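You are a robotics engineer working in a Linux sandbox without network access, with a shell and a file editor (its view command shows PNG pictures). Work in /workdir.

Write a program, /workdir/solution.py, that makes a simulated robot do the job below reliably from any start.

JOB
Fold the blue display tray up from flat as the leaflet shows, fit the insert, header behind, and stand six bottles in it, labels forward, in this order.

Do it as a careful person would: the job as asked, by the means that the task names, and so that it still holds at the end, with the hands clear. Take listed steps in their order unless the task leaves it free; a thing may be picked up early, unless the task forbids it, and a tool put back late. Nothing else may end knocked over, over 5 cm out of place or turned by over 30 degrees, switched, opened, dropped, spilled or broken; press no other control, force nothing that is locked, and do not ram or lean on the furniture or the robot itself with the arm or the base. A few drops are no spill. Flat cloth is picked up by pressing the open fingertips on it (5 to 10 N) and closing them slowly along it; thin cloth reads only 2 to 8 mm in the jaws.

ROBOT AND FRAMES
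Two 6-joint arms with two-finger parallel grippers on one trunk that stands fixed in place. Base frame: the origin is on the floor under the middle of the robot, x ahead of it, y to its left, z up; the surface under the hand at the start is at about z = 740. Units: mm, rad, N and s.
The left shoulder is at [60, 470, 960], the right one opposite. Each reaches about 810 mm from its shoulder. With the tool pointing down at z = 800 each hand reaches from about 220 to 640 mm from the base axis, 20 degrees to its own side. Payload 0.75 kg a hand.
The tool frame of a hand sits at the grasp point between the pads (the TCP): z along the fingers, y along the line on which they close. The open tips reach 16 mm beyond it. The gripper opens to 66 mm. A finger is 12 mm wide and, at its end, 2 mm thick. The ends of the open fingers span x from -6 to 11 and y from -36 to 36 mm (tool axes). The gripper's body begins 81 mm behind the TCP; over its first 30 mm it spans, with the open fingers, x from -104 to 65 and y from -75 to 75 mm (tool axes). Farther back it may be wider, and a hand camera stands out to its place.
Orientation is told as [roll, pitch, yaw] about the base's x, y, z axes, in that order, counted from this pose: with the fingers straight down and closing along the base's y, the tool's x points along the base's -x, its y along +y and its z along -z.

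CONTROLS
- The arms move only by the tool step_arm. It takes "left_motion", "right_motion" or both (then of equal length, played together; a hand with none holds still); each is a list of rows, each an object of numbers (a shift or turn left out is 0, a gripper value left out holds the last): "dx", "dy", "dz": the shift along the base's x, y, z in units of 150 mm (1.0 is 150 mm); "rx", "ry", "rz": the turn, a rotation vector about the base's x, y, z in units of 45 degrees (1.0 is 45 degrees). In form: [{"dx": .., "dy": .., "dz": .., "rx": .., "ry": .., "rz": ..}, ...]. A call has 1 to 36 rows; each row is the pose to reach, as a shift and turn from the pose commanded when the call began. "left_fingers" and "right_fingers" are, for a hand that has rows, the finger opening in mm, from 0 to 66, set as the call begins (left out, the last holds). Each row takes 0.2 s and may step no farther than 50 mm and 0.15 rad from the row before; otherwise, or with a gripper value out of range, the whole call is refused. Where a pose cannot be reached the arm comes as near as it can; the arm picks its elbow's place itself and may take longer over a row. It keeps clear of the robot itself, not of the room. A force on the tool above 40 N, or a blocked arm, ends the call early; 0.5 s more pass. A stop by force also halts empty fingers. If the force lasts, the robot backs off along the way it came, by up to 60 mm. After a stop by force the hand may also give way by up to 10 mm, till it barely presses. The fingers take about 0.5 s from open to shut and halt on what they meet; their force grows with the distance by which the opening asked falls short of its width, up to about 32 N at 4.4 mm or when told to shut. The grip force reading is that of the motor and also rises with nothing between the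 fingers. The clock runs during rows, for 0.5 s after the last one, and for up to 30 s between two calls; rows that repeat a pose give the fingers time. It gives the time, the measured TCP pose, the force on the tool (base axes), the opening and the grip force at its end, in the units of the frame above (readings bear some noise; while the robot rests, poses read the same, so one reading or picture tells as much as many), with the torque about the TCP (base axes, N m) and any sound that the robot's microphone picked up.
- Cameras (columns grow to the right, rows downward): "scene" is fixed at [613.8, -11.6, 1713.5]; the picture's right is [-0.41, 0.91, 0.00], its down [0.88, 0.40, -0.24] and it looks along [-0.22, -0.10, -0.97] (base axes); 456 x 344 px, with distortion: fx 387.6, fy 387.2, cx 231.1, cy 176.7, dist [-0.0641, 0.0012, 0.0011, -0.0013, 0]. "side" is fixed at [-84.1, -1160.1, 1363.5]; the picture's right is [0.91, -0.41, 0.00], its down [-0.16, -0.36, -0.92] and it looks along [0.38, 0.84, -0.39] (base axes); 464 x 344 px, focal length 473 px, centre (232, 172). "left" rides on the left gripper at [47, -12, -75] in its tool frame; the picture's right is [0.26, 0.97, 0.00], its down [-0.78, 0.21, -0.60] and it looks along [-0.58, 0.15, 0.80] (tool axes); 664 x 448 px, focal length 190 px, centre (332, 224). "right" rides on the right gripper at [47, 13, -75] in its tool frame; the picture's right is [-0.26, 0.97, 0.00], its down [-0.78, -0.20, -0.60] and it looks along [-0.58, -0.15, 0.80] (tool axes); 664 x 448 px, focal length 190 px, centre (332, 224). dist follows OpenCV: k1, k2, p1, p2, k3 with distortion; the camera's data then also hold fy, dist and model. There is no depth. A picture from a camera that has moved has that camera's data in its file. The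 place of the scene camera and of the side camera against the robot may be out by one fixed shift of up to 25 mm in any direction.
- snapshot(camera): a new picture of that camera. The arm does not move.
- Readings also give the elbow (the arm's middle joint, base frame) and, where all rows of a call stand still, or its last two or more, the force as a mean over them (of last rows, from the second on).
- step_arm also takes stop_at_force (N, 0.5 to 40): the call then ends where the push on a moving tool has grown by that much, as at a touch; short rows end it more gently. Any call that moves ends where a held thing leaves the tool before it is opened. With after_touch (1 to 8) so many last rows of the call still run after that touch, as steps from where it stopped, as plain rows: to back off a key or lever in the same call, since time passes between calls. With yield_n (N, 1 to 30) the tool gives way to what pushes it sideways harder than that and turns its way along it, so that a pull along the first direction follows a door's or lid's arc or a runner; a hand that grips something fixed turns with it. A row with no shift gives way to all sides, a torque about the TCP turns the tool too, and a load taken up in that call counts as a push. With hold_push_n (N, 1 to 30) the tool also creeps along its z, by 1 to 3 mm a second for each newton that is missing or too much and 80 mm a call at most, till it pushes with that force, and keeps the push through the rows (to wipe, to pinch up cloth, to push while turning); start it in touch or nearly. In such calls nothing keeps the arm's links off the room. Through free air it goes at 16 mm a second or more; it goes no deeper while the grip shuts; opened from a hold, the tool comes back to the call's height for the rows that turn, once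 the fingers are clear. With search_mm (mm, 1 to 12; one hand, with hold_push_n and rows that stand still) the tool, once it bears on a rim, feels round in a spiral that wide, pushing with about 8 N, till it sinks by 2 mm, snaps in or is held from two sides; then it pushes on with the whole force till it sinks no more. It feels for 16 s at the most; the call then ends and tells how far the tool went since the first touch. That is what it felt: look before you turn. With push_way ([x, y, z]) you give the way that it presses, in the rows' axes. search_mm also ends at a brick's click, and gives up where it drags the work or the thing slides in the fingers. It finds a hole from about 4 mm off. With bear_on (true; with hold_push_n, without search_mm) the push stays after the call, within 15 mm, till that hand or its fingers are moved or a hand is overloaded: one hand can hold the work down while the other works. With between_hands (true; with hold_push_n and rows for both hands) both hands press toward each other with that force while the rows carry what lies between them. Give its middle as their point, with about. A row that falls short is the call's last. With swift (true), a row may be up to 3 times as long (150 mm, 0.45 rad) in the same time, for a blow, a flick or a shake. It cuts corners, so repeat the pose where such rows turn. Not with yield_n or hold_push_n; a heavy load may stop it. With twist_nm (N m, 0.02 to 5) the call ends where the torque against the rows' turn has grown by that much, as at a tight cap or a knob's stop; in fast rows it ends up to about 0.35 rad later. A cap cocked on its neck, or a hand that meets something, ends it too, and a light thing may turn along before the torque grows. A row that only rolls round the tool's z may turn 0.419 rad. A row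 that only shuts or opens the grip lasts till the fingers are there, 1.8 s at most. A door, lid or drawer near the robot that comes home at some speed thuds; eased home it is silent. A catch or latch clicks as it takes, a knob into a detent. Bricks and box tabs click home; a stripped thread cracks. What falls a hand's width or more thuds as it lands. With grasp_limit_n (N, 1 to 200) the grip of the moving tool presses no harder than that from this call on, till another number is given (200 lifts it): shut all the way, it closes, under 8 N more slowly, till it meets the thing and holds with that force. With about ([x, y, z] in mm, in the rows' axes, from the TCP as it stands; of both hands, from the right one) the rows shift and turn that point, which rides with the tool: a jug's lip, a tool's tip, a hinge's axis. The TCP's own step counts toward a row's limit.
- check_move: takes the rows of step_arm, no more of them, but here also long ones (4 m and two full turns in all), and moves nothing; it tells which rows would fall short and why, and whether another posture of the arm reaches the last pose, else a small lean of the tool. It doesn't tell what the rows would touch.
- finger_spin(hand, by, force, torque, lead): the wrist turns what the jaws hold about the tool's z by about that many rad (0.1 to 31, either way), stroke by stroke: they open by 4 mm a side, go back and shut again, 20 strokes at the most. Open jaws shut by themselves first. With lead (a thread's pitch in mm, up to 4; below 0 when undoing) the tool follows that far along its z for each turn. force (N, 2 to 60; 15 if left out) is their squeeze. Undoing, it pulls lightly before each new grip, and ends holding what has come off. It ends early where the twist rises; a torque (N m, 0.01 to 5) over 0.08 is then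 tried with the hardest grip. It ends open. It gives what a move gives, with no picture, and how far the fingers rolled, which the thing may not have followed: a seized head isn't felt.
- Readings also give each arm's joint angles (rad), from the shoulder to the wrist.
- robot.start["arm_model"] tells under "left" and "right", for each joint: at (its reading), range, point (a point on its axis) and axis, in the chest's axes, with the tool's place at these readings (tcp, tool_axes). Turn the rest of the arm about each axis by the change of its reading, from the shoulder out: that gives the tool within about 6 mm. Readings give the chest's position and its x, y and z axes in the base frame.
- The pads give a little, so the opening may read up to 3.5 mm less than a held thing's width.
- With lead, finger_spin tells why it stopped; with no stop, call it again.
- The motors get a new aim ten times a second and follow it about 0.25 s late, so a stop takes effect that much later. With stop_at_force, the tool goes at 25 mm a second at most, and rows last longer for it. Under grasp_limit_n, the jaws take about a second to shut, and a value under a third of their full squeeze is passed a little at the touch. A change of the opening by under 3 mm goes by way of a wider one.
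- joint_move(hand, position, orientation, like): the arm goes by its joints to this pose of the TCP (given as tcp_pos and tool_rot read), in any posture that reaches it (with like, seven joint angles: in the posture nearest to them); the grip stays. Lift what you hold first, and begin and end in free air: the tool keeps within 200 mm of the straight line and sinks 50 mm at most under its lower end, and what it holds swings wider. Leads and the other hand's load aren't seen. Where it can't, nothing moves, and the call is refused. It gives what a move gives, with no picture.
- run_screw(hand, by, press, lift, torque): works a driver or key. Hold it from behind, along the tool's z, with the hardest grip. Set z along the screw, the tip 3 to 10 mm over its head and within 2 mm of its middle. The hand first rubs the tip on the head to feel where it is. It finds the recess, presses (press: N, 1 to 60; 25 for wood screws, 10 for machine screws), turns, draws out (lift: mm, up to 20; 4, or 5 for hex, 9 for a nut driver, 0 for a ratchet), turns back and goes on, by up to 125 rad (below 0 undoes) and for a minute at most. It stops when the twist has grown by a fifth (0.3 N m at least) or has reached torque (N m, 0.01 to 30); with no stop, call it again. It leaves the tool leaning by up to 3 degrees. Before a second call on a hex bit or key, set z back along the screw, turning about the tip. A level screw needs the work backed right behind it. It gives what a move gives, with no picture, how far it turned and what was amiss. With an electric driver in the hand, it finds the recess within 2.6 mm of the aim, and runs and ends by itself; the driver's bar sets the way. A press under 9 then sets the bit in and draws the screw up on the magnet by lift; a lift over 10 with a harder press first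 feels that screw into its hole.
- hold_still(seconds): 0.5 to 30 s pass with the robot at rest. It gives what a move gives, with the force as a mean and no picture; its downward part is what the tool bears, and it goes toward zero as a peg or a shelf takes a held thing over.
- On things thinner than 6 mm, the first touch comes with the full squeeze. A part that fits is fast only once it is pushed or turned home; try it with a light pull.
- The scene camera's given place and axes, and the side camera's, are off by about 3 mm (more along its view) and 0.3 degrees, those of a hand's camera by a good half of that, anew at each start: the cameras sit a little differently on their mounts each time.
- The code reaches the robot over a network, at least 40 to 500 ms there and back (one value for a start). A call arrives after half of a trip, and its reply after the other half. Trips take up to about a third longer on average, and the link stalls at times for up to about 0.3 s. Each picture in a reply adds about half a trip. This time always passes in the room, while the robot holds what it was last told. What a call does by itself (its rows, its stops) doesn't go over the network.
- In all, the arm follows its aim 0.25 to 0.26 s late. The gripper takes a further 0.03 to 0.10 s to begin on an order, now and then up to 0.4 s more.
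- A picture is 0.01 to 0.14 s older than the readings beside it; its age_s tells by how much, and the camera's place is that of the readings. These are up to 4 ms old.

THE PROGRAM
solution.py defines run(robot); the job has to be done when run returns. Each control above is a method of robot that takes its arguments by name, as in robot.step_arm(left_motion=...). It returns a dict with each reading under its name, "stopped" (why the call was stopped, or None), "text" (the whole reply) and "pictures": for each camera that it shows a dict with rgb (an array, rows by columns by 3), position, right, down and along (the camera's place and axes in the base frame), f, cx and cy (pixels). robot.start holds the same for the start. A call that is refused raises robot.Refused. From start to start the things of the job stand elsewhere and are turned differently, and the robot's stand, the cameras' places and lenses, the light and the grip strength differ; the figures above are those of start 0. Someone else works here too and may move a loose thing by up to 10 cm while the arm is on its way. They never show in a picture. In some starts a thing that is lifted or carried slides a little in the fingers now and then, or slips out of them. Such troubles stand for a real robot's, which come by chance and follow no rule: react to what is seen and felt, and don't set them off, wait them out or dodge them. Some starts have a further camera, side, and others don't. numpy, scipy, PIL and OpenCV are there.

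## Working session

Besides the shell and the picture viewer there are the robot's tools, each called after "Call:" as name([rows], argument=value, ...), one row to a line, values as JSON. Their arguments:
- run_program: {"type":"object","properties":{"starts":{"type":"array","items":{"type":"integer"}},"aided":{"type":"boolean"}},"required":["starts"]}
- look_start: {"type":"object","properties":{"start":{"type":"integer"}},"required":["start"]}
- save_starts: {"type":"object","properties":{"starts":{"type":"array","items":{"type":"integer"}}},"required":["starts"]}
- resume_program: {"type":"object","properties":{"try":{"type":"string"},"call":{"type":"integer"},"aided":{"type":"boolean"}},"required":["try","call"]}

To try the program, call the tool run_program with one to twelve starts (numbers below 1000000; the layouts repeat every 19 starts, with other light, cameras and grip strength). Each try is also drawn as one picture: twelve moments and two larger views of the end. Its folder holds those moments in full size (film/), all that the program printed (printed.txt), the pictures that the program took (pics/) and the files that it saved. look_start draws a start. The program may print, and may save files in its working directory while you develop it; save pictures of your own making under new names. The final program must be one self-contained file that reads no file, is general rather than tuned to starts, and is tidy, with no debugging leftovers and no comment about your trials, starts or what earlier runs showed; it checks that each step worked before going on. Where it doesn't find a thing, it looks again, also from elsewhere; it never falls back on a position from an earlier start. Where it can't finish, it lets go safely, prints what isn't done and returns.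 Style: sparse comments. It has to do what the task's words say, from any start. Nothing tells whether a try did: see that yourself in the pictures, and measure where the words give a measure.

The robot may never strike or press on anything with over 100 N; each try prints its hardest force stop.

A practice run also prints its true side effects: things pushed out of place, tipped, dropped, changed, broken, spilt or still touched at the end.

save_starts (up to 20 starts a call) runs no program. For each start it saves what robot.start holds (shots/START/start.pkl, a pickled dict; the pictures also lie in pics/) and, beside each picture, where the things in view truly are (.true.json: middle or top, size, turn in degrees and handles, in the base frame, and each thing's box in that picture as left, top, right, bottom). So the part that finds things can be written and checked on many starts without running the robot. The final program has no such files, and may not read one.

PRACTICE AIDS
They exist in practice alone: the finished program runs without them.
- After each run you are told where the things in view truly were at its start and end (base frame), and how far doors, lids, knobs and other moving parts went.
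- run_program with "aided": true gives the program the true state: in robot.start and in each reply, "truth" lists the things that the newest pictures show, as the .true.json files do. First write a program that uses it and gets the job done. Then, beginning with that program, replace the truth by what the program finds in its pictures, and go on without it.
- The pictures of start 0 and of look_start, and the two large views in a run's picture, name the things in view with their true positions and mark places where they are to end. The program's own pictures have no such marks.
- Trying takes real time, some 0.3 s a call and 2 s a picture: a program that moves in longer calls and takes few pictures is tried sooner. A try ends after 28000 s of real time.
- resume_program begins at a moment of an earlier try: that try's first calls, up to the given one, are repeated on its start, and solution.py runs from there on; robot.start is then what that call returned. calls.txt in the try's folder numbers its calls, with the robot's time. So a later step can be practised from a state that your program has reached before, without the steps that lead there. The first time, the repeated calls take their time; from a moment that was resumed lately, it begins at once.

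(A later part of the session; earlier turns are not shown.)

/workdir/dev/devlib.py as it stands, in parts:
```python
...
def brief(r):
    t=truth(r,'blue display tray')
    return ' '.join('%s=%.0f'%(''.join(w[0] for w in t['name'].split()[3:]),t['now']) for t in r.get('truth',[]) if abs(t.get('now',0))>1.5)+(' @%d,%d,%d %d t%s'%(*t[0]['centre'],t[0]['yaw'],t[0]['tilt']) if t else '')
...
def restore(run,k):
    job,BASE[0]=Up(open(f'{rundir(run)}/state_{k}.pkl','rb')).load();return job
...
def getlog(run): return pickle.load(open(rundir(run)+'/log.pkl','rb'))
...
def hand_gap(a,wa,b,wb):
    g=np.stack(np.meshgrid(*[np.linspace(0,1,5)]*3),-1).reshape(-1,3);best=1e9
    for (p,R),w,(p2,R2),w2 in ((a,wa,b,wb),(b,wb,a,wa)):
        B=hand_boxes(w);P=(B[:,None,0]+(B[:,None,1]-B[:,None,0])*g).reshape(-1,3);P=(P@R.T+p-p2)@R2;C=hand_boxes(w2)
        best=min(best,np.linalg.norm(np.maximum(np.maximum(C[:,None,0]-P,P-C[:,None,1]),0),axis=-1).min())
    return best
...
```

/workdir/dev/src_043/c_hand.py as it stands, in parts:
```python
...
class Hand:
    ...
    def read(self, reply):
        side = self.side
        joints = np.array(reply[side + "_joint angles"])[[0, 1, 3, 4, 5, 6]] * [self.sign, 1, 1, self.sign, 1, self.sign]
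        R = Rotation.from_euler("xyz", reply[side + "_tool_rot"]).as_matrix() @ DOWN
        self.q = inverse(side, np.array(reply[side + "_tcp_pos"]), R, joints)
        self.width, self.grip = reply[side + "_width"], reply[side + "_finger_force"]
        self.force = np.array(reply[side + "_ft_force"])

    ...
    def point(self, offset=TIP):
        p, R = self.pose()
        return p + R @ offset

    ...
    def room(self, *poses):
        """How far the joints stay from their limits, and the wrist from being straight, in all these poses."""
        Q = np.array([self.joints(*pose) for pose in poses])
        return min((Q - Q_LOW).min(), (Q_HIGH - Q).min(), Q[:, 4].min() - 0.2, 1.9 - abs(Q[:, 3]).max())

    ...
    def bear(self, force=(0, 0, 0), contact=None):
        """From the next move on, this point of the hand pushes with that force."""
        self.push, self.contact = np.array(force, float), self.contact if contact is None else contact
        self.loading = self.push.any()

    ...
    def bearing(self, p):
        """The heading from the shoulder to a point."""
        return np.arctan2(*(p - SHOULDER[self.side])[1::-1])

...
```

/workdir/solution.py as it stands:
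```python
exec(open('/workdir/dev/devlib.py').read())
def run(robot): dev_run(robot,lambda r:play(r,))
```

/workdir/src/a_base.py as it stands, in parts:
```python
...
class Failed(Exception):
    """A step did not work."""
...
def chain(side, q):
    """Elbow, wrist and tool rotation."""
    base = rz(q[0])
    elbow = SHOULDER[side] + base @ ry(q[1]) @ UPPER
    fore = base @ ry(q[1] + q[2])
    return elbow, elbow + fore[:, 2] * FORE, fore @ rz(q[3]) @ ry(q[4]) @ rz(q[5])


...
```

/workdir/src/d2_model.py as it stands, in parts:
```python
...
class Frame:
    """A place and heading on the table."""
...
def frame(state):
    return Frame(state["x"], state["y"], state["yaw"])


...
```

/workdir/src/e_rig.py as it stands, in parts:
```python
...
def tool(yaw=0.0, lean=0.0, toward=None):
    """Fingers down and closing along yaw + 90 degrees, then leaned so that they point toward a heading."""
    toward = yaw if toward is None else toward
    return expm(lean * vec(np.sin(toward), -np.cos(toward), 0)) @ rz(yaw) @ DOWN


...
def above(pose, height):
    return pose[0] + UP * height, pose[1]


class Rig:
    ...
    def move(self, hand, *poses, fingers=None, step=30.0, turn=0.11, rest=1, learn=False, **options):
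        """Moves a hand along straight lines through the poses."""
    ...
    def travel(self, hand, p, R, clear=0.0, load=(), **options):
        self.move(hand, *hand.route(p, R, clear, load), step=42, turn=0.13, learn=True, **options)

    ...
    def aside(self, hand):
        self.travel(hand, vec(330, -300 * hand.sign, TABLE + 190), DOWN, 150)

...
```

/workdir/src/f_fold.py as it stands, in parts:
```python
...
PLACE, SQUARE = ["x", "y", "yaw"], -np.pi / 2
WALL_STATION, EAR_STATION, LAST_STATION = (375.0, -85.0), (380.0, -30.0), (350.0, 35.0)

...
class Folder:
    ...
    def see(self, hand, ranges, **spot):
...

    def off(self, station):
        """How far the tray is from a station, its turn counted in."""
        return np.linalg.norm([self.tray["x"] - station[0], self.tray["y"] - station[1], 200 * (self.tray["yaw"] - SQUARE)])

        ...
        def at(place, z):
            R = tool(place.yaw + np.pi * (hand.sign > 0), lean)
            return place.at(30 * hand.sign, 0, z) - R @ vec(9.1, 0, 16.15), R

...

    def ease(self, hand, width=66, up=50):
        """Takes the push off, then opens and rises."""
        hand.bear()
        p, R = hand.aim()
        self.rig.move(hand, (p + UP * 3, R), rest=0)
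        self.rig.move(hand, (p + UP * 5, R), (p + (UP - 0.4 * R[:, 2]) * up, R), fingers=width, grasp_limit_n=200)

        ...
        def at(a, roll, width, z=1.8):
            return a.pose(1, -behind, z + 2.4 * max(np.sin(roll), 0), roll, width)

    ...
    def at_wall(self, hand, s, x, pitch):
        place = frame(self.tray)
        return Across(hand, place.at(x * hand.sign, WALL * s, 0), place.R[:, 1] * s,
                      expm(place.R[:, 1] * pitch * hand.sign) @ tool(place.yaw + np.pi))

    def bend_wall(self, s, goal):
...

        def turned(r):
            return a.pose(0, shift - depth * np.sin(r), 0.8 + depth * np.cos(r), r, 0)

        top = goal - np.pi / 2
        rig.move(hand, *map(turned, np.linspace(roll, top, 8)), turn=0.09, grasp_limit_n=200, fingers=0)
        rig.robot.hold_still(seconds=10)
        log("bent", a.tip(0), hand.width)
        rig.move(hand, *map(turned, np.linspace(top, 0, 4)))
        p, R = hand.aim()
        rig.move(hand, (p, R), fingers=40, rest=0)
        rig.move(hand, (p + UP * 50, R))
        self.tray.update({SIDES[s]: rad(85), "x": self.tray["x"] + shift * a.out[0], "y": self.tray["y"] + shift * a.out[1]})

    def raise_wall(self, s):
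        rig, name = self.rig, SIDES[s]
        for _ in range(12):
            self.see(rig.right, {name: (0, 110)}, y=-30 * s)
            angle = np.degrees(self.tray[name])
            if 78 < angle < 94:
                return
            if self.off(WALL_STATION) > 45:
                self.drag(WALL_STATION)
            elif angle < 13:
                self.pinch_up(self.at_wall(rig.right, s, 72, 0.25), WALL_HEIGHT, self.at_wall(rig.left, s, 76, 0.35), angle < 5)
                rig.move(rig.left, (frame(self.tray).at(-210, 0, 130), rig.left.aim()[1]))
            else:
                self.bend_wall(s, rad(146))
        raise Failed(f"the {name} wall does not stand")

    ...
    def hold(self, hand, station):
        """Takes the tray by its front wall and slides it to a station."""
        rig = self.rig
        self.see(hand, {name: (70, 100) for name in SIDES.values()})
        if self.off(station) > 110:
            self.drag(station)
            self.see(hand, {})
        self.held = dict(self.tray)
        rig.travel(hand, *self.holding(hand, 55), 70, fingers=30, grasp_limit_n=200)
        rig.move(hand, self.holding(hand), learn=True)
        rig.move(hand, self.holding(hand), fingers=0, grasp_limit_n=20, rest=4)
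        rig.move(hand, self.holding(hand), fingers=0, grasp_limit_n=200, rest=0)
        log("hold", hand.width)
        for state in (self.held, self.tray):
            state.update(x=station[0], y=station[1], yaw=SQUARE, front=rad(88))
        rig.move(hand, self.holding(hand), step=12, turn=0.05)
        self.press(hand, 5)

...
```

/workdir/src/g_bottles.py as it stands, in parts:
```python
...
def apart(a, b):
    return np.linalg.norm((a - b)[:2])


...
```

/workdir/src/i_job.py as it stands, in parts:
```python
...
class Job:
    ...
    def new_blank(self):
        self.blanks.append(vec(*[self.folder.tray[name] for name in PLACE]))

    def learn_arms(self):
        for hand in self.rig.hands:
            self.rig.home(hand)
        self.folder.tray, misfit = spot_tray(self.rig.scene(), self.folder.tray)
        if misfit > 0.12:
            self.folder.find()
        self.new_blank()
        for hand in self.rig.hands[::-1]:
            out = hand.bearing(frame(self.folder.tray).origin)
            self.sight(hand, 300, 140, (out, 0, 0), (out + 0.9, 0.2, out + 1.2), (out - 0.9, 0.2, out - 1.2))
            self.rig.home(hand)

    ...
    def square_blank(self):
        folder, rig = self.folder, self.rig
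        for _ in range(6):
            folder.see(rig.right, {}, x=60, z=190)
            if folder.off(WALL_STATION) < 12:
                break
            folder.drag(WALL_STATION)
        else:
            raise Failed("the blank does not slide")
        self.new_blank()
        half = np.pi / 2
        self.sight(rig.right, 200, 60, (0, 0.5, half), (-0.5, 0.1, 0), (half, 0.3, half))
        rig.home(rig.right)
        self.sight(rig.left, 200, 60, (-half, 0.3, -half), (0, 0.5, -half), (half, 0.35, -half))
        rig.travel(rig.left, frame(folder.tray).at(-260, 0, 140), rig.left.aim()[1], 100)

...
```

```bash
cd /workdir; grep -E "see|caught|pinched|rolled|bent" runs/048_start5/out.txt | head -8 | cut -c1-120; echo; grep -E "see|caught|pinched|rolled|bent" runs/048_start0/out.txt | head -22 | cut -c1-120; cat > dev/t2.py <<'E'
exec(open('/workdir/dev/devlib.py').read())
for run,i in (('048_start0',268),('048_start7',338),('048_start18',419)):
    L=getlog(run);job=restore(run,5);h=job.rig.right;r=L[i][2];h.read(r)
    print([l for l in r['text'].split('\n') if 'reach' in l][0][:400]);print(h.point(),chain('right',h.q)[:2],np.round(h.q,2),r['left_tcp_pos'])
L=getlog('045');job=restore('045',5);h=job.rig.right
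for i in range(222,229):
    if L[i][0]=='step_arm': h.read(L[i][2]);print(i,h.point(),chain('right',h.q)[1],np.round(h.q,2).tolist())
E
python3 dev/t2.py
```

```text
123 see 424.9 -60.8 -62.1  0.0011 |  @429,-68,741 117 t0
131 see 370.7 -82.1 -68.7  0.0014 |  @374,-88,741 110 t0
139 see 370.9 -82.1 -68.8  0.0012 |  @374,-89,741 110 t0
147 see 371.5 -81.9 -69.0  0.0009 |  @375,-89,741 110 t0
155 see 371.6 -82.9 -69.4  0.0009 |  @375,-89,741 109 t0
163 see 373.0 -81.1 -69.6  0.0011 |  @377,-88,741 109 t0
175 see 372.6 -80.9 -69.9  0.0010 |  @376,-88,741 109 t0
183 see 371.0 -82.0 -69.8  0.0011 |  @375,-89,741 109 t0

109 see 442.2 -165.5 -97.4  0.0014 |  @449,-164,741 -97 t0
117 see 399.1 -101.2 -97.8  0.0011 |  @405,-100,741 -98 t0
125 see 385.3 -92.5 -93.4  0.0013 |  @392,-91,741 -93 t0
133 see 384.3 -88.7 -93.0  0.0013 |  @390,-87,741 -93 t0
141 see 380.7 -87.7 -92.5  0.0011 |  @387,-86,741 -92 t0
157 see 382.2 -85.8 -92.7 b=-2.3 0.0040 |  @387,-86,741 -92 t0
174 caught [44.6  4.2] 54.9
175 pinched [46.1  1.7] 63.2
178 rolled [21.  28.7] 45.7
184 see 384.4 -87.1 -92.2  0.0039 |  @389,-87,741 -92 t0
201 caught [44.2  4.2] 54.5
202 pinched [45.2  1.5] 60.3
205 rolled [23.7 28. ] 44.4
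211 see 383.0 -86.8 -94.2 b=12.6 0.0038 |  @387,-87,741 -94 t0
221 pinched [44.   1.6] 57.3
222 rolled [25.2 27.8] 43.0
228 see 377.6 -88.2 -97.9 b=13.3 0.0038 |  @382,-88,741 -97 t0
235 bent [-10.4  20.6] 2.2
240 see 396.2 -91.4 -97.4 b=86.6 0.0038 |  @401,-91,741 -97 t0
242 see 395.9 -91.1 -97.3 b=86.6 0.0032 |  @401,-91,741 -97 t0
256 caught [47.7  3.8] 54.7
257 pinched [47.7  0.9] 61.6
right hand out of reach, approached as far as the arm can: row 3 (row 3: the arm would meet the robot's body; short by 10.0 mm and 0.035 rad)
[ 296.2 -151.1  762.9] (array([ 136.8, -319.3, 1214.9]), array([ 208.3, -178.9,  959.6])) [ 1.1  0.4  2.2 -0.9  0.3  0.5] [431.0, 118.4, 875.6]
right hand out of reach, approached as far as the arm can: row 3 (row 3: the arm would meet the robot's body; short by 10.0 mm and 0.052 rad)
[ 290.9 -152.8  765.5] (array([ 136. , -319.4, 1215.2]), array([ 208.4, -176.1,  961.8])) [ 1.1  0.4  2.2 -0.9  0.4  0.6] [419.9, 109.9, 865.7]
right hand out of reach, approached as far as the arm can: row 2 (row 2: the arm would meet the robot's body; short by 7.0 mm and 0.035 rad)
[ 277.6 -146.6  777.8] (array([ 127.7, -329. , 1222.9]), array([ 203.4, -171.3,  979.2])) [ 1.1  0.3  2.2 -0.7  0.4  0.3] [414.5, 121.9, 867.5]
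222 [ 295.1 -153.   804.9] [ 249.2 -187.7 1012.4] [0.98, 0.27, 2.13, -0.2, 0.5, -0.32]
223 [ 297.1 -155.8  753.1] [ 203.3 -183.3  944.9] [1.11, 0.42, 2.22, -1.19, 0.39, 0.72]
224 [ 307.  -156.4  754.1] [ 211.9 -184.3  945.2] [1.08, 0.43, 2.21, -1.2, 0.38, 0.71]
225 [ 298.9 -155.5  751.6] [ 203.5 -183.2  942.6] [1.11, 0.43, 2.22, -1.23, 0.39, 0.76]
226 [ 298.  -153.9  756.8] [ 199.9 -183.1  946.2] [1.12, 0.42, 2.23, -1.25, 0.4, 0.79]
227 [ 347.2 -159.3  764.7] [ 516.9 -220.5  882.5] [0.5, 1.01, 1.23, 0.67, 1.68, -1.03]
```

```bash
cd /workdir; cat > dev/t2.py <<'E'
exec(open('/workdir/dev/devlib.py').read())
for run,ii in (('048_start0',range(110,124)),('048_start5',range(126,130))):
    L=getlog(run);job=restore(run,3);h=job.rig.right
    for i in ii:
        if L[i][0]=='step_arm' and len(L[i][1]['right_motion'])>0:
            h.read(L[i][2])
            if h.point()[2]<750: print(i,len(L[i][1]['right_motion']),h.point(vec(9.1,33,16.15)),h.point(vec(9.1,-33,16.15)),h.force,brief(L[i][2]))
for yaw in (-145,-120,-90,-65,-45):
    F=Frame(385,-80,rad(yaw));P=[]
    for h in job.rig.hands:
        R=tool(np.pi/2,.5 if h.sign<0 else .3,h.sign*np.pi/2);P.append((F.at(82*h.sign,0,1.8)-R@TIP,R))
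    print(yaw,hand_gap(P[0],0,P[1],0),[h.room(p) for h,p in zip(job.rig.hands,P)])
E
python3 dev/t2.py
```

```text
111 4 [ 404.7 -190.5  747.2] [ 470.2 -198.6  746.9] [-0.5 -0.3  1.8]  @449,-164,741 -97 t0
112 1 [ 406.2 -190.   744.1] [ 471.8 -197.9  743.9] [-4.3 -2.4  4.8]  @450,-163,741 -97 t0
113 1 [ 406.9 -189.4  743.6] [ 472.4 -197.4  743.5] [-0.7  0.3 19.5]  @450,-163,741 -97 t0
114 13 [ 357.3 -123.   743. ] [ 423.3 -125.5  743.4] [ 2.7 -5.4 19.3]  @406,-102,741 -98 t0
120 1 [ 362.3 -126.   744. ] [ 427.7 -134.5  743.9] [-4.  -4.5  3.5]  @407,-98,741 -98 t0
121 1 [ 363.6 -124.6  742.9] [ 429.1 -133.1  743.1] [-0.5  2.4 19.8]  @407,-97,741 -98 t0
122 5 [ 347.8 -121.1  743.5] [ 413.7 -122.6  743.8] [ 5.6 -0.5 10. ]  @393,-91,741 -93 t0
126 1 [ 410.5 -102.9  744.2] [468.7 -71.8 744.4] [-4.8 -5.4  5.6]  @429,-68,741 117 t0
127 1 [ 410.5 -103.1  744.1] [468.7 -72.  744.5] [ 3.4  3.2 19.4]  @429,-68,741 117 t0
128 11 [ 345.6 -124.8  744. ] [ 411.5 -125.4  744.9] [ 6.9  1.5 10.8]  @377,-87,741 110 t0
-145 65.57281102069243 [np.float64(0.15560478565457037), np.float64(0.27480250259911854)]
-120 65.15793317423208 [np.float64(0.2794474050029191), np.float64(0.3027563985364731)]
-90 76.5931464626187 [np.float64(0.292414183305269), np.float64(0.3775273645077691)]
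-65 65.71098318303555 [np.float64(0.22547645730374427), np.float64(0.4588238761005828)]
-45 73.59390488581911 [np.float64(0.1970054829871174), np.float64(0.4607072854577188)]
```

```bash
cd /workdir; python3 - <<'E'
s=open('src/f_fold.py').read()
s=s.replace("WALL_STATION, EAR_STATION, LAST_STATION = (375.0, -85.0), (380.0, -30.0), (350.0, 35.0)","WALL_STATIONS = {1: (380.0, -85.0), -1: (420.0, -95.0)}\nEAR_STATION, LAST_STATION = (380.0, -30.0), (350.0, 35.0)")
a=s.index("    def off(self");b=s.index("    def ease(")
s=s[:a]+'''    def touch_down(self, hand, pose):
        self.rig.travel(hand, *above(pose, 70), 130, fingers=0, grasp_limit_n=200)
        self.rig.move(hand, above(pose, 8), learn=True)
        self.rig.move(hand, pose, rest=0)

    def weigh_on(self, hand, force):
        hand.bear((0, 0, -force), TIP)
        self.rig.move(hand, hand.aim(), rest=0)

    def shove(self, hand, *poses):
        """Slides the pressing fingertips along the poses and makes up for their lag."""
        self.weigh_on(hand, 15)
        self.rig.move(hand, *poses, step=10)
        p, R = poses[-1]
        self.rig.move(hand, (p + (p - hand.pose()[0]) * (1.2, 1.2, 0), R), step=10)
        hand.bear()
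        self.rig.move(hand, (vec(*hand.pose()[0][:2], p[2]), R), rest=0)

    def drag(self, station):
        """Slides the tray over the table with the fingertips on its floor."""
        start = frame(self.tray).origin
        hand = self.rig.hands[int(start[1] < 0)]
        for lean in (0.1, 0.3, 0.5, 0.7):
            R = tool(hand.bearing(start), lean)
            first, last = ((vec(*p[:2], TABLE + CARD + 5 * lean) - R @ TIP, R) for p in (start, station))
            if hand.room(first, above(first, 70), last) > 0.05:
                break
        self.touch_down(hand, first)
        self.shove(hand, last)
        self.rig.move(hand, above(hand.aim(), 70))
        self.tray.update(x=station[0], y=station[1])

    def turn(self):
        """Turns the tray square: each hand in turn pins its floor while the other swings it round."""
        rig, place = self.rig, frame(self.tray)
        tips = {hand: place.at(80 * hand.sign, 0, CARD + 2) for hand in rig.hands}

        def pose(hand, tip):
            R = tool(np.pi / 2, 0.4 - 0.1 * hand.sign, hand.sign * np.pi / 2)
            return tip - R @ TIP, R

        for hand in rig.hands[::-1]:
            self.touch_down(hand, pose(hand, tips[hand]))
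        near, far = sorted(rig.hands, key=lambda hand: tips[hand][0])
        for hand, pin in ((near, far), (far, near)):
            self.weigh_on(pin, 5)
            arc = [tips[pin] + rz((SQUARE - place.yaw) * t) @ (tips[hand] - tips[pin]) for t in (0.18, 0.36, 0.54)]
            self.shove(hand, *[pose(hand, tip) for tip in arc])
            tips[hand] = arc[-1]
        for hand in rig.hands:
            hand.bear()
            rig.move(hand, above(hand.aim(), 60), (hand.aim()[0] + (0, -110 * hand.sign, 130), hand.aim()[1]))
        self.tray.update(zip("xy", (tips[near] + tips[far]) / 2), yaw=SQUARE)

    def settled(self, station, slack):
        """Whether the tray lies square at a station; if not, it is moved nearer to that."""
        away, askew = apart(frame(self.tray).origin, vec(*station, 0)), 200 * abs(self.tray["yaw"] - SQUARE)
        if askew > slack and away < 45:
            self.turn()
        elif max(away, askew) > slack:
            self.drag(station)
        return max(away, askew) <= slack

'''+s[b:]
s=s.replace('''        rig.move(hand, *map(turned, np.linspace(top, 0, 4)))
        p, R = hand.aim()
        rig.move(hand, (p, R), fingers=40, rest=0)
        rig.move(hand, (p + UP * 50, R))
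        self.tray.update({SIDES[s]: rad(85), "x": self.tray["x"] + shift * a.out[0], "y": self.tray["y"] + shift * a.out[1]})
''','''        rig.move(hand, *map(turned, np.linspace(top, 0, 4)))
        self.tray.update({SIDES[s]: rad(85)}, x=WALL_STATIONS[-1][0], y=WALL_STATIONS[-1][1], yaw=SQUARE)
        p, R = self.at_wall(hand, s, 75, 0.2).pose(0, 0, 0.8 + depth, 0, 0)
        rig.move(hand, (p, R), step=12, turn=0.05)
        rig.move(hand, (p, R), fingers=40, rest=0)
        rig.move(hand, (p + UP * 50, R))
''')
s=s.replace('''            if self.off(WALL_STATION) > 45:
                self.drag(WALL_STATION)
            elif angle < 13:
''','''            if not self.settled(WALL_STATIONS[s], 30):
                continue
            if angle < 13:
''')
s=s.replace("        for _ in range(12):\n            self.see(rig.right, {name","        for _ in range(14):\n            self.see(rig.right, {name")
s=s.replace('''        if self.off(station) > 110:
            self.drag(station)
            self.see(hand, {})
''','''        if not self.settled(station, 120):
            raise Failed("the tray had moved")
''')
open('src/f_fold.py','w').write(s)
s=open('src/i_job.py').read()
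s=s.replace('''        for _ in range(6):
            folder.see(rig.right, {}, x=60, z=190)
            if folder.off(WALL_STATION) < 12:
                break
            folder.drag(WALL_STATION)
''','''        for _ in range(8):
            folder.see(rig.right, {}, x=60, z=190)
            if folder.settled(WALL_STATIONS[1], 15):
                break
''')
s=s.replace("        self.new_blank()\n        half","        rig.aside(rig.left)\n        self.new_blank()\n        half")
open('src/i_job.py','w').write(s)
E
cat > brief <<'E'
#!/bin/bash
cd /workdir; n=${1:-$(ls runs | tail -1 | cut -c1-3)}
for d in runs/${n}_*; do echo "== $d $(grep '## step' $d/out.txt | tail -1)"; grep -E "FAIL|GAVE|Error|^[a-z].*: |!!" $d/out.txt | grep -v "heard: click, click" | cut -c1-${W:-170} | head -${N:-8}; done
E
chmod +x brief; python3 -c "exec(open('/workdir/solution.py').read())"
```

```text
(no output)
```

Call:
run_program(starts=[1,5,16,18], aided=true)

```text
start 1: the program ran to its end; ended at 427 s after 238 calls; force stops 5, the hardest at 40 N; side effects: none; picture: runs/049_start1/film.png
truly, at the start (base frame, mm): blue display tray middle [447.0, -122.0, 741.0], turned -140.0 degrees; white display insert middle [419.0, -531.0, 802.0], turned -169.0 degrees; syrup bottle middle [362.0, 156.0, 788.0], turned -33.0 degrees; syrup bottle middle [283.0, 243.0, 788.0], turned 30.0 degrees; syrup bottle middle [585.0, 173.0, 788.0], turned -69.0 degrees; syrup bottle middle [390.0, 253.0, 788.0], turned -1.0 degrees; syrup bottle middle [575.0, 79.0, 788.0], turned -123.0 degrees; syrup bottle middle [553.0, 294.0, 788.0], turned -173.0 degrees; blue display tray right front ear middle [308.0, -134.0, 741.0], turned to -0.0 degrees (shut 90.0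, open 0.0); blue display tray front wall middle [394.0, -59.0, 741.0], turned to -0.0 degrees (shut 90.0, open 0.0); blue display tray right outer wall middle [359.0, -196.0, 741.0], turned to 0.0 degrees (shut 90.0, open 0.0); blue display tray right wall top middle [340.0, -212.0, 741.0], turned to -0.0 degrees (shut 90.0, open 0.0); blue display tray right inner wall middle [320.0, -229.0, 741.0], turned to -0.0 degrees (shut 90.0, open 0.0); blue display tray right back ear middle [412.0, -257.0, 741.0], turned to -0.0 degrees (shut 90.0, open 0.0); blue display tray back wall middle [500.0, -184.0, 741.0], turned to -0.0 degrees (shut 90.0, open 0.0); blue display tray left front ear middle [481.0, 13.0, 741.0], turned to -0.0 degrees (shut 90.0, open 0.0)
truly, at the end (base frame, mm): blue display tray middle [382.0, -84.0, 741.0], turned -107.0 degrees; white display insert middle [419.0, -531.0, 802.0], turned -169.0 degrees; syrup bottle middle [354.0, 441.0, 788.0], turned -33.0 degrees; syrup bottle middle [293.0, 441.0, 788.0], turned 31.0 degrees; syrup bottle middle [603.0, 442.0, 788.0], turned -69.0 degrees; syrup bottle middle [415.0, 441.0, 788.0], turned -1.0 degrees; syrup bottle middle [479.0, 443.0, 788.0], turned -123.0 degrees; syrup bottle middle [540.0, 441.0, 788.0], turned -173.0 degrees; blue display tray right inner wall middle [333.0, -242.0, 741.0], turned to -0.0 degrees (shut 90.0, open 0.0); blue display tray right wall top middle [340.0, -218.0, 741.0], turned to -0.0 degrees (shut 90.0, open 0.0); blue display tray right outer wall middle [348.0, -193.0, 741.0], turned to 0.1 degrees (shut 90.0, open 0.0); blue display tray right back ear middle [425.0, -217.0, 741.0], turned to 0.4 degrees (shut 90.0, open 0.0)
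truly, parts that move: blue display tray right front ear turns from 90 (shut) to 0 (open) degrees: -0 at the start, -0 to 0.9 on the way, 0.8 at the end; blue display tray front wall turns from 90 (shut) to 0 (open) degrees: -0 at the start, -0 to 1.1 on the way, 1 at the end; blue display tray right outer wall turns from 90 (shut) to 0 (open) degrees: 0 at the start, 0 to 0.5 on the way, 0.1 at the end; blue display tray right wall top turns from 90 (shut) to 0 (open) degrees: -0 at the start, -0 to -0 on the way, -0 at the end; blue display tray right inner wall turns from 90 (shut) to 0 (open) degrees: -0 at the start, -0 to -0 on the way, -0 at the end; blue display tray right back ear turns from 90 (shut) to 0 (open) degrees: -0 at the start, -0 to 0.5 on the way, 0.4 at the end; blue display tray back wall turns from 90 (shut) to 0 (open) degrees: -0 at the start, -0 to 0.5 on the way, 0.3 at the end; blue display tray left front ear turns from 90 (shut) to 0 (open) degrees: -0 at the start, -0 to 0.2 on the way, 0.2 at the end

start 5: the program ran to its end; ended at 1208 s after 648 calls; force stops 3, the hardest at 44 N; side effects: none; picture: runs/049_start5/film.png
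truly, at the start (base frame, mm): blue display tray middle [429.0, -68.0, 741.0], turned 117.0 degrees; white display insert middle [364.0, -347.0, 802.0], turned 59.0 degrees; syrup bottle middle [329.0, 148.0, 788.0], turned -84.0 degrees; syrup bottle middle [331.0, 258.0, 788.0], turned -9.0 degrees; syrup bottle middle [412.0, 170.0, 788.0], turned -115.0 degrees; syrup bottle middle [426.0, 268.0, 788.0], turned -26.0 degrees; syrup bottle middle [526.0, 172.0, 788.0], turned -162.0 degrees; syrup bottle middle [616.0, 200.0, 788.0], turned -29.0 degrees; blue display tray back wall middle [355.0, -104.0, 741.0], turned to -0.0 degrees (shut 90.0, open 0.0); blue display tray right back ear middle [306.0, -2.0, 741.0], turned to -0.0 degrees (shut 90.0, open 0.0); blue display tray right outer wall middle [378.0, 35.0, 741.0], turned to 0.0 degrees (shut 90.0, open 0.0); blue display tray right wall top middle [366.0, 58.0, 741.0], turned to -0.0 degrees (shut 90.0, open 0.0); blue display tray left back ear middle [408.0, -206.0, 741.0], turned to 0.0 degrees (shut 90.0, open 0.0); blue display tray right inner wall middle [355.0, 81.0, 741.0], turned to -0.0 degrees (shut 90.0, open 0.0); blue display tray front wall middle [502.0, -31.0, 741.0], turned to -0.0 degrees (shut 90.0, open 0.0); blue display tray left outer wall middle [480.0, -170.0, 741.0], turned to 0.0 degrees (shut 90.0, open 0.0)
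truly, at the end (base frame, mm): blue display tray middle [386.0, -76.0, 741.0], turned 88.0 degrees; white display insert middle [399.0, -506.0, 802.0], turned -91.0 degrees; syrup bottle middle [565.0, 427.0, 788.0], turned -86.0 degrees; syrup bottle middle [314.0, 435.0, 788.0], turned -8.0 degrees; syrup bottle middle [374.0, 434.0, 788.0], turned -115.0 degrees; syrup bottle middle [436.0, 433.0, 788.0], turned -26.0 degrees; syrup bottle middle [499.0, 432.0, 788.0], turned -162.0 degrees; syrup bottle middle [622.0, 427.0, 788.0], turned -29.0 degrees; blue display tray left inner wall middle [379.0, -241.0, 741.0], turned to 0.0 degrees (shut 90.0, open 0.0); blue display tray left wall top middle [380.0, -216.0, 741.0], turned to 0.1 degrees (shut 90.0, open 0.0)
truly, parts that move: blue display tray back wall turns from 90 (shut) to 0 (open) degrees: -0 at the start, -0 to 144.4 on the way, 86.2 at the end; blue display tray right back ear turns from 90 (shut) to 0 (open) degrees: -0 at the start, -2.6 to 151.2 on the way, 80.5 at the end; blue display tray right outer wall turns from 90 (shut) to 0 (open) degrees: 0 at the start, -0.3 to 90.6 on the way, 28.5 at the end; blue display tray right wall top turns from 90 (shut) to 0 (open) degrees: -0 at the start, -0.1 to 103.9 on the way, 42.1 at the end; blue display tray left back ear turns from 90 (shut) to 0 (open) degrees: 0 at the start, -7.1 to 145.7 on the way, 84.5 at the end; blue display tray right inner wall turns from 90 (shut) to 0 (open) degrees: -0 at the start, -0.1 to 109.6 on the way, 62 at the end; blue display tray front wall turns from 90 (shut) to 0 (open) degrees: -0 at the start, -0 to 144.9 on the way, 86.4 at the end; blue display tray left outer wall turns from 90 (shut) to 0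 (open) degrees: 0 at the start, -0.2 to 1.6 on the way, 0.9 at the end

start 16: the program ran to its end; ended at 1387 s after 738 calls; force stops 1, the hardest at 40 N; side effects: none; picture: runs/049_start16/film.png
truly, at the start (base frame, mm): blue display tray middle [386.0, -89.0, 741.0], turned -63.0 degrees; white display insert middle [519.0, -393.0, 802.0], turned 1.0 degrees; syrup bottle middle [334.0, 193.0, 788.0], turned -135.0 degrees; syrup bottle middle [281.0, 299.0, 788.0], turned 177.0 degrees; syrup bottle middle [402.0, 213.0, 788.0], turned -86.0 degrees; syrup bottle middle [401.0, 314.0, 788.0], turned 137.0 degrees; syrup bottle middle [514.0, 203.0, 788.0], turned -143.0 degrees; syrup bottle middle [507.0, 274.0, 788.0], turned -151.0 degrees; blue display tray right outer wall middle [437.0, -192.0, 741.0], turned to 0.0 degrees (shut 90.0, open 0.0); blue display tray front wall middle [312.0, -126.0, 741.0], turned to -0.0 degrees (shut 90.0, open 0.0); blue display tray back wall middle [459.0, -53.0, 741.0], turned to -0.0 degrees (shut 90.0, open 0.0); blue display tray right wall top middle [448.0, -215.0, 741.0], turned to -0.0 degrees (shut 90.0, open 0.0); blue display tray right front ear middle [365.0, -227.0, 741.0], turned to 0.0 degrees (shut 90.0, open 0.0); blue display tray right back ear middle [508.0, -155.0, 741.0], turned to 0.0 degrees (shut 90.0, open 0.0); blue display tray right inner wall middle [460.0, -238.0, 741.0], turned to -0.0 degrees (shut 90.0, open 0.0); blue display tray left outer wall middle [334.0, 13.0, 741.0], turned to 0.0 degrees (shut 90.0, open 0.0)
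truly, at the end (base frame, mm): blue display tray middle [348.0, 43.0, 741.0], turned -89.0 degrees; white display insert middle [350.0, 43.0, 804.0], turned -89.0 degrees; syrup bottle middle [606.0, 443.0, 788.0], turned -135.0 degrees; syrup bottle middle [322.0, -12.0, 790.0], turned -89.0 degrees; syrup bottle middle [370.0, -10.0, 790.0], turned -87.0 degrees; syrup bottle middle [419.0, 442.0, 788.0], turned 137.0 degrees; syrup bottle middle [542.0, 443.0, 788.0], turned -142.0 degrees; syrup bottle middle [481.0, 444.0, 788.0], turned -151.0 degrees
truly, parts that move: blue display tray right outer wall turns from 90 (shut) to 0 (open) degrees: 0 at the start, 0 to 90.6 on the way, 89.4 at the end; blue display tray front wall turns from 90 (shut) to 0 (open) degrees: -0 at the start, -0 to 145.1 on the way, 88.2 at the end; blue display tray back wall turns from 90 (shut) to 0 (open) degrees: -0 at the start, -0 to 145.1 on the way, 86.2 at the end; blue display tray right wall top turns from 90 (shut) to 0 (open) degrees: -0 at the start, -0 to 104.1 on the way, 90.2 at the end; blue display tray right front ear turns from 90 (shut) to 0 (open) degrees: 0 at the start, -8.4 to 145 on the way, 89.5 at the end; blue display tray right back ear turns from 90 (shut) to 0 (open) degrees: 0 at the start, -8.4 to 144.9 on the way, 89.5 at the end; blue display tray right inner wall turns from 90 (shut) to 0 (open) degrees: -0 at the start, -0 to 107.9 on the way, 89.3 at the end; blue display tray left outer wall turns from 90 (shut) to 0 (open) degrees: 0 at the start, 0 to 90.6 on the way, 89.4 at the end

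start 18: the program ran to its end; ended at 503 s after 228 calls; force stops 5, the hardest at 40 N; side effects: none; picture: runs/049_start18/film.png
truly, at the start (base frame, mm): blue display tray middle [463.0, -83.0, 741.0], turned -119.0 degrees; white display insert middle [674.0, -340.0, 802.0], turned 25.0 degrees; syrup bottle middle [390.0, 133.0, 788.0], turned -84.0 degrees; syrup bottle middle [336.0, 218.0, 788.0], turned 42.0 degrees; syrup bottle middle [464.0, 224.0, 788.0], turned -104.0 degrees; syrup bottle middle [467.0, 339.0, 788.0], turned -17.0 degrees; syrup bottle middle [569.0, 216.0, 788.0], turned -150.0 degrees; syrup bottle middle [593.0, 327.0, 788.0], turned 50.0 degrees; blue display tray front wall middle [391.0, -43.0, 741.0], turned to -0.0 degrees (shut 90.0, open 0.0); blue display tray right front ear middle [337.0, -143.0, 741.0], turned to -0.0 degrees (shut 90.0, open 0.0); blue display tray right outer wall middle [407.0, -183.0, 741.0], turned to 0.0 degrees (shut 90.0, open 0.0); blue display tray right wall top middle [395.0, -206.0, 741.0], turned to -0.0 degrees (shut 90.0, open 0.0); blue display tray right inner wall middle [382.0, -228.0, 741.0], turned to -0.0 degrees (shut 90.0, open 0.0); blue display tray left front ear middle [448.0, 55.0, 741.0], turned to -0.0 degrees (shut 90.0, open 0.0); blue display tray back wall middle [535.0, -123.0, 741.0], turned to -0.0 degrees (shut 90.0, open 0.0); blue display tray left outer wall middle [519.0, 17.0, 741.0], turned to 0.0 degrees (shut 90.0, open 0.0)
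truly, at the end (base frame, mm): blue display tray middle [438.0, -73.0, 741.0], turned -96.0 degrees; white display insert middle [674.0, -340.0, 802.0], turned 25.0 degrees; syrup bottle middle [303.0, 442.0, 788.0], turned -84.0 degrees; syrup bottle middle [364.0, 441.0, 788.0], turned 42.0 degrees; syrup bottle middle [427.0, 443.0, 788.0], turned -104.0 degrees; syrup bottle middle [488.0, 442.0, 788.0], turned -18.0 degrees; syrup bottle middle [551.0, 443.0, 788.0], turned -150.0 degrees; syrup bottle middle [612.0, 443.0, 788.0], turned 50.0 degrees; blue display tray right inner wall middle [419.0, -238.0, 741.0], turned to -0.0 degrees (shut 90.0, open 0.0); blue display tray right wall top middle [422.0, -213.0, 741.0], turned to -0.0 degrees (shut 90.0, open 0.0)
truly, parts that move: blue display tray front wall turns from 90 (shut) to 0 (open) degrees: -0 at the start, -0 to 1.3 on the way, 1.2 at the end; blue display tray right front ear turns from 90 (shut) to 0 (open) degrees: -0 at the start, -0 to 0.9 on the way, 0.9 at the end; blue display tray right outer wall turns from 90 (shut) to 0 (open) degrees: 0 at the start, 0 to 0.6 on the way, 0.1 at the end; blue display tray right wall top turns from 90 (shut) to 0 (open) degrees: -0 at the start, -0 to -0 on the way, -0 at the end; blue display tray right inner wall turns from 90 (shut) to 0 (open) degrees: -0 at the start, -0 to -0 on the way, -0 at the end; blue display tray left front ear turns from 90 (shut) to 0 (open) degrees: -0 at the start, -0 to 0.2 on the way, 0.2 at the end; blue display tray back wall turns from 90 (shut) to 0 (open) degrees: -0 at the start, -0 to 0.5 on the way, 0.4 at the end; blue display tray left outer wall turns from 90 (shut) to 0 (open) degrees: 0 at the start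, 0 to 0.3 on the way, 0 at the end
```

```bash
cd /workdir; ./brief
```

```text
== runs/049_start1 ## step 3 call 113 cpu 9
   !! 154 stopped in row 6 (right hand): the force on the tool passed its limit at 40 N (t []
squaring the blank: stopped in row 6 (right hand): the force on the tool passed its limit at 40 N (the readings are from after the stop); the commanded pose is now the me
   FAIL at 154 [('square_blank', 1796), ('settled', 1120), ('turn', 1109), ('shove', 1074), ('move', 923)]
   !! 171 stopped in row 7 (right hand): the force on the tool passed its limit at 40 N (t []
squaring the blank: stopped in row 7 (right hand): the force on the tool passed its limit at 40 N (the readings are from after the stop); the commanded pose is now the me
   FAIL at 171 [('square_blank', 1796), ('settled', 1120), ('turn', 1109), ('shove', 1074), ('move', 923)]
   !! 188 stopped in row 7 (right hand): the force on the tool passed its limit at 40 N (t []
squaring the blank: stopped in row 7 (right hand): the force on the tool passed its limit at 40 N (the readings are from after the stop); the commanded pose is now the me
== runs/049_start16 ## step 10 call 596 cpu 34
   !! 143 stopped in row 3 (left hand): the force on the tool passed its limit at 40 N (th []
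squaring the blank: stopped in row 3 (left hand): the force on the tool passed its limit at 40 N (the readings are from after the stop); the commanded pose is now the mea
   FAIL at 143 [('square_blank', 1796), ('settled', 1120), ('turn', 1109), ('shove', 1076), ('move', 923)]
squaring the blank: the blank does not slide
   FAIL at 309 [('square_blank', 1799)]
   !! 412 stopped in row 11 (right hand): the held thing left the tool; the commanded pose []
the front wall: stopped in row 11 (right hand): the held thing left the tool; the commanded pose is now the measured one
   FAIL at 412 [('<lambda>', 1879), ('raise_wall', 1230), ('pinch_up', 1174), ('move', 923)]
== runs/049_start18 ## step 3 call 111 cpu 9
   !! 132 stopped in row 6 (right hand): the force on the tool passed its limit at 40 N (t []
squaring the blank: stopped in row 6 (right hand): the force on the tool passed its limit at 40 N (the readings are from after the stop); the commanded pose is now the me
   FAIL at 132 [('square_blank', 1796), ('settled', 1120), ('turn', 1109), ('shove', 1074), ('move', 923)]
   !! 149 stopped in row 7 (right hand): the force on the tool passed its limit at 40 N (t []
squaring the blank: stopped in row 7 (right hand): the force on the tool passed its limit at 40 N (the readings are from after the stop); the commanded pose is now the me
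   FAIL at 149 [('square_blank', 1796), ('settled', 1120), ('turn', 1109), ('shove', 1074), ('move', 923)]
   !! 166 stopped in row 7 (right hand): the force on the tool passed its limit at 40 N (t []
squaring the blank: stopped in row 7 (right hand): the force on the tool passed its limit at 40 N (the readings are from after the stop); the commanded pose is now the me
== runs/049_start5 ## step 7 call 401 cpu 28
   !! 166 stopped in row 3 (left hand): the force on the tool passed its limit at 40 N (th []
squaring the blank: stopped in row 3 (left hand): the force on the tool passed its limit at 40 N (the readings are from after the stop); the commanded pose is now the mea
   FAIL at 166 [('square_blank', 1796), ('settled', 1120), ('turn', 1109), ('shove', 1076), ('move', 923)]
the left end: the left tabs did not click
   FAIL at 486 [('<lambda>', 1881), ('end', 1824), ('lock_end', 1372)]
   !! 518 stopped in row 2 (left hand): the force on the tool passed its limit at 44 N (th []
the left end: stopped in row 2 (left hand): the force on the tool passed its limit at 44 N (the readings are from after the stop); the commanded pose is now the measured 
   FAIL at 518 [('<lambda>', 1881), ('end', 1821), ('close_end', 1338), ('go', 1319), ('move', 923)]
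```

```bash
cd /workdir; cat > dev/t2.py <<'E'
exec(open('/workdir/dev/devlib.py').read())
for run,ii in (('049_start18',range(114,133)),('049_start1',range(136,155))):
    L=getlog(run);job=restore(run,3)
    for i in ii:
        if L[i][0]=='step_arm':
            side='right' if 'right_motion' in L[i][1] else 'left';h=getattr(job.rig,side)
            h.read(L[i][2])
            if h.point()[2]<748: print(i,side[0],len(L[i][1][side+'_motion']),h.point(),h.force,brief(L[i][2]))
E
python3 dev/t2.py; grep -h see runs/049_start16/out.txt | head -14 | cut -c1-60
```

```text
116 r 1 [459.1 -85.2 744.3] [-5.7 -6.2  6.1]  @464,-82,741 -119 t0
117 r 1 [460.  -84.3 743.8] [ 1.4  0.3 22.5]  @464,-81,741 -119 t0
118 r 9 [393. -91. 744.] [ 7.9  2.8 11.5]  @399,-88,741 -120 t0
119 r 3 [378.3 -87.3 743.7] [ 7.7  0.6 11.9]  @385,-85,741 -120 t0
120 r 1 [377.8 -86.9 744. ] [-4.8 -4.5  4.9]  @384,-84,741 -120 t0
126 r 1 [ 338.5 -154.6  745. ] [-2.2 -2.5  2.6]  @385,-83,741 -120 t0
129 l 1 [419.4 -19.4 746.9] [-4.9  3.   4.9]  @387,-84,741 -120 t0
130 l 1 [419.8 -19.6 746.6] [-0.4  0.1 10.6]  @387,-85,741 -120 t0
131 r 1 [ 340.8 -153.1  744.2] [ 1.6  1.2 16.7]  @387,-85,741 -120 t0
132 r 7 [ 345.6 -153.3  745.3] [1.7 0.5 0.4]  @390,-85,741 -120 t0
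143 r 1 [ 349.6 -157.6  744.7] [-1.4 -2.3  8.6]  @394,-84,741 -119 t0
146 l 1 [428.1 -17.7 747.1] [-4.6  5.4  4.5]  @394,-83,741 -119 t0
147 l 1 [428.6 -18.2 746.8] [0.6 0.5 8.8]  @395,-83,741 -119 t0
148 r 1 [ 350.  -156.4  744.2] [ 0.4 -1.8 20.6]  @395,-83,741 -119 t0
149 r 7 [ 356.6 -156.3  745.1] [ 1.  -0.8  2.2]  @399,-82,741 -118 t0
113 see 386.7 -91.0 -63.1  0.0013 |  @386,-89,741 -63 t0
133 see 392.9 -88.7 -78.0  0.0014 |  @392,-87,741 -78 t0
151 see 397.8 -88.7 -78.4  0.0011 |  @397,-87,741 -79 t0
171 see 401.5 -91.7 -80.2  0.0013 |  @400,-90,741 -80 t0
191 see 401.9 -89.1 -80.8  0.0013 |  @401,-88,741 -81 t0
211 see 401.8 -88.4 -82.2  0.0015 |  @400,-86,741 -82 t0
231 see 404.7 -88.5 -83.5  0.0015 |  @403,-87,741 -84 t0
251 see 404.6 -87.7 -83.2  0.0016 |  @404,-86,741 -83 t0
271 see 404.8 -87.8 -85.4  0.0014 |  @403,-86,741 -86 t0
291 see 406.2 -86.4 -85.5  0.0015 |  @405,-85,741 -86 t0
313 see 406.6 -87.0 -86.1  0.0014 |  @405,-85,741 -86 t0
323 see 380.7 -87.9 -87.0  0.0014 |  @380,-86,741 -87 t0
340 see 384.0 -87.5 -87.7 b=-3.8 0.0037 |  @380,-86,741 -87 
367 see 384.3 -89.0 -89.6 b=10.0 0.0032 |  @380,-87,741 -89 
```

```bash
cd /workdir; cat > dev/t2.py <<'E'
exec(open('/workdir/dev/devlib.py').read())
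for run,ii in (('049_start16',list(range(119,131))+list(range(158,169))),):
    L=getlog(run);job=restore(run,3)
    for i in ii:
        if L[i][0]=='step_arm':
            side='right' if 'right_motion' in L[i][1] else 'left'
            for h in job.rig.hands: h.read(L[i][2])
            l,r=job.rig.hands;d=r.point()-l.point()
            if max(l.point()[2],r.point()[2])<750: print(i,side[0],len(L[i][1][side+'_motion']),l.point(),l.force,r.point(),r.force,'%.1f'%np.degrees(np.arctan2(d[1],d[0])),brief(L[i][2]))
E
python3 dev/t2.py; sed -n '/step 7/,$p' runs/049_start5/out.txt | grep -vE "^the|FAIL" | cut -c1-210 | sed 's/ b=.*0\.0/ 0.0/' | head -24;  sed -n '/step 10/,$p' runs/049_start16/out.txt | grep -v hover| cut -c1-120 | tail -32
```

```text
119 l 1 [349.3 -21.2 745.9] [-2.3  2.   3.2] [ 423.6 -162.2  745.1] [ 0.8 -0.8  5.2] -62.2  @386,-89,741 -63 t0
120 r 1 [349.6 -21.4 745.8] [-2.9  2.8  3. ] [ 423.6 -162.1  745.1] [-0.4 -1.3  8.9] -62.3  @386,-89,741 -63 t0
121 l 1 [349.8 -21.3 745.6] [ 1.3 -3.2 16.1] [ 423.7 -162.1  745. ] [-0.1 -1.1  8.5] -62.3  @386,-89,741 -63 t0
122 l 7 [354.7 -23.4 745.4] [-14.3   7.   23.3] [ 424.8 -163.7  744.6] [-0.6 -0.6 11.3] -63.4  @387,-90,741 -64 t0
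123 l 6 [397.8  -8.4 745.9] [-8.8 -1.7 19.1] [ 425.8 -164.3  744.9] [0.9 0.1 9. ] -79.8  @402,-86,741 -72 t0
124 l 2 [402.5  -5.7 745.3] [ 2.8 -1.4  0.5] [ 425.7 -164.2  744.9] [ 0.8 -3.3  9.6] -81.7  @403,-86,741 -72 t0
125 l 1 [402.6  -5.6 745.4] [1.9 2.9 6.8] [ 425.7 -164.2  744.9] [-1.2 -1.4 10.5] -81.7  @403,-86,741 -72 t0
126 r 1 [402.7  -5.7 745.3] [1.3 1.5 9.6] [ 425.8 -164.3  744.8] [-0.1 -2.  19.8] -81.7  @403,-86,741 -72 t0
127 r 7 [401.1  -6.9 745. ] [-0.8  2.2  9.6] [ 392.6 -171.2  744.7] [7.8 1.2 7.7] -93.0  @393,-87,741 -78 t0
128 r 3 [400.9  -6.9 745. ] [-0.2  2.2 10.6] [ 385.7 -170.   745. ] [ 7.7 -2.  10.2] -95.3  @392,-87,741 -78 t0
129 r 1 [400.9  -6.9 745. ] [-0.4  1.   8.4] [ 384.8 -168.8  744.9] [-4.1 -2.4  3.8] -95.7  @392,-87,741 -78 t0
158 r 1 [384.6 -10.1 745.6] [1.5 0.6 7.9] [ 415.9 -165.   744.9] [2.7 2.9 8.4] -78.6  @399,-86,741 -78 t0
159 l 1 [384.7 -10.  745.4] [-1.3  4.1 20.8] [ 415.9 -165.2  744.9] [2.4 2.8 6.6] -78.6  @399,-86,741 -78 t0
160 l 4 [387.1 -12.2 745.3] [-10.7  11.6  24.8] [ 415.9 -167.6  744.7] [0.7 0.3 7.6] -79.5  @400,-88,741 -79 t0
161 l 3 [390.1 -13.7 745.4] [-14.3  10.4  25.8] [ 416.3 -169.1  744.6] [ 1.1 -0.9 10.5] -80.4  @402,-90,741 -80 t0
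162 l 1 [391.6 -14.3 745.7] [ 2.4 -2.   1.9] [ 416.1 -169.1  744.8] [ 0.9  0.9 11.9] -81.0  @402,-90,741 -80 t0
163 l 1 [391.7 -14.2 745.6] [-1.1  1.3 11.7] [ 416.1 -169.1  744.9] [ 1.8 -0.9 10.1] -81.0  @402,-90,741 -80 t0
164 r 1 [391.8 -14.2 745.5] [-0.9  2.6 11.1] [ 416.2 -169.2  744.7] [ 1.8 -1.1 20.6] -81.1  @402,-90,741 -80 t0
165 r 4 [391.6 -14.6 745.6] [-0.5  1.6 11.5] [ 406.4 -172.3  744.8] [8.1 2.6 7.6] -84.7  @401,-90,741 -80 t0
166 r 3 [391.6 -14.6 745.5] [-1.4  2.7 12.9] [ 398.  -171.9  745.3] [ 8.3 -0.7  7.7] -87.7  @400,-90,741 -81 t0
167 r 1 [391.6 -14.6 745.5] [-1.3  2.4 11.4] [ 397.8 -170.8  745.2] [-5.  -2.3  3.5] -87.7  @400,-90,741 -81 t0
## step 7 call 401 cpu 28
404 see 378.7 -23.4 -89.2 0.0048 | lfe=85 lbe=85 fw=86 bw=86 @382,-29,741 90 t0
408 hold 1.0
412 see 381.0 -33.0 -89.5 0.0033 | bw=88 lbe=85 lfe=85 fw=86 @383,-37,741 89 t0
417 ear 1.0 [ 0.8  0.  -0. ] [ 0.9  1.4 -3.3]
424 ear 1.0 [ 0.2 -0.1  0.6] [ 2.9  0.9 -0.2]
428 see 382.2 -35.1 -91.0 0.0021 | bw=88 lbe=85 lfe=85 rbe=83 rfe=86 fw=86 @385,-39,741 88 t0
445 squeezed [87.4 12.1] 5.2
455 see 382.7 -37.4 -90.2 0.0021 | rwt=75 row=89 riw=101 rfe=90 rbe=90 bw=89 fw=86 @386,-42,741 89 t0
464 top 10 1.4 [ 1.3  0.5 15.2] rwt=77 riw=98 row=89 rfe=89 rbe=90 fw=86 bw=89 lfe=85 @385,-
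467 see 381.6 -36.2 -90.4 0.0024 | rwt=76 row=89 riw=99 rfe=90 rbe=90 fw=86 bw=89 @385,-41,741 89 t0
475 top 14 1.3 [ 1.7 -2.2 24. ] rwt=78 riw=95 row=89 rfe=89 rbe=90 fw=86 bw=89 lfe=85 @383,-
478 see 380.8 -32.9 -89.8 0.0025 | rwt=77 row=89 riw=96 rfe=89 rbe=90 fw=86 bw=89 @383,-38,741 89 t0
485 top 18 0.9 [ 2.4  0.  25.8] rwt=80 riw=92 row=89 rfe=89 rbe=90 bw=89 fw=86 lfe=85 @383,-
493 see 380.0 -30.6 -90.5 0.0039 | lfe=85 lbe=85 fw=86 bw=89 rwt=78 @383,-36,741 89 t0
497 hold 0.8
501 see 383.3 -11.1 -89.7 0.0259 | bw=88 lbe=85 riw=61 rwt=54 lfe=85 row=51 @385,-36,741 89 t0
503 see 383.9 -11.7 -89.5 0.0262 | bw=88 lbe=85 riw=61 rwt=54 lfe=85 row=51 @385,-36,741 89 t0
503 see 383.6 -12.0 -89.6 0.0102 | bw=88 lbe=85 riw=61 rwt=54 lfe=85 row=51 @385,-36,741 89 t0
   !! 518 stopped in row 2 (left hand): the force on the tool passed its limit at 44 N (th []
527 see 380.7 -25.9 -91.1 0.0147 | riw=62 rwt=42 row=51 rfe=89 rbe=85 fw=86 bw=86 @384,-42,741 89 t0
534 top 10 -3.5 [-0.3  3.5 14.7] riw=67 rwt=55 row=42 rbe=84 rfe=89 bw=87 fw=86 lbe=85 @386,-
537 see 383.7 -20.9 -91.5 0.0127 | riw=62 rwt=42 row=42 rbe=84 rfe=89 fw=86 bw=86 @386,-47,741 88 t0
543 top 14 -25.6 [-0.3 -0.5  0.7] rwt=42 riw=62 row=40 rbe=82 rfe=88 bw=86 fw=86 @384,-73,741 
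602 survey 5
604 survey 6
613 picked 27.1 31.0
616 grip 0.056 0.001 [-0.4  0.   0.9] [-0.3  0.   0.8]
616 hole 0 [-0.2  0.1  0. ] 5.1 -4
623 entered 2.8 [-0.1 -2.3]
624 seated 2.5
627 stands [-1.4 -2.2 -0. ] 0.06
638 picked 27.1 31.2
641 grip 0.064 0.010 [-0.8  0.3  1.4] [-0.3  0.3  1.3]
641 hole 3 [ 0.2 -1.6  0. ] 3.6 -1
644 entered 0.1 [-0.4 -0.8]
645 seated 0.6
648 stands [-1.3 -1.9 -0. ] 0.09
the bottles: a bottle's label was not found
   FAIL at 659 [('fill', 1839), ('stand_in', 1558), ('pick_by_label', 1540)]
665 insert 7.7 3.9 -89.0 [353.6  41.1 741.6]
669 survey 5
the bottles: a bottle is not where it was
677 insert 7.9 3.9 -88.9 [353.6  40.8 741.6]
681 survey 4
the bottles: a bottle's label was not found
   FAIL at 692 [('fill', 1839), ('stand_in', 1558), ('pick_by_label', 1540)]
698 insert 8.0 3.9 -88.9 [353.8  41.3 741.6]
702 survey 4
the bottles: a bottle's label was not found
   FAIL at 713 [('fill', 1839), ('stand_in', 1558), ('pick_by_label', 1540)]
719 insert 7.7 3.9 -88.9 [353.5  41.4 741.6]
723 survey 4
the bottles: a bottle's label was not found
   FAIL at 734 [('fill', 1839), ('stand_in', 1558), ('pick_by_label', 1540)]
GAVE UP the bottles
```

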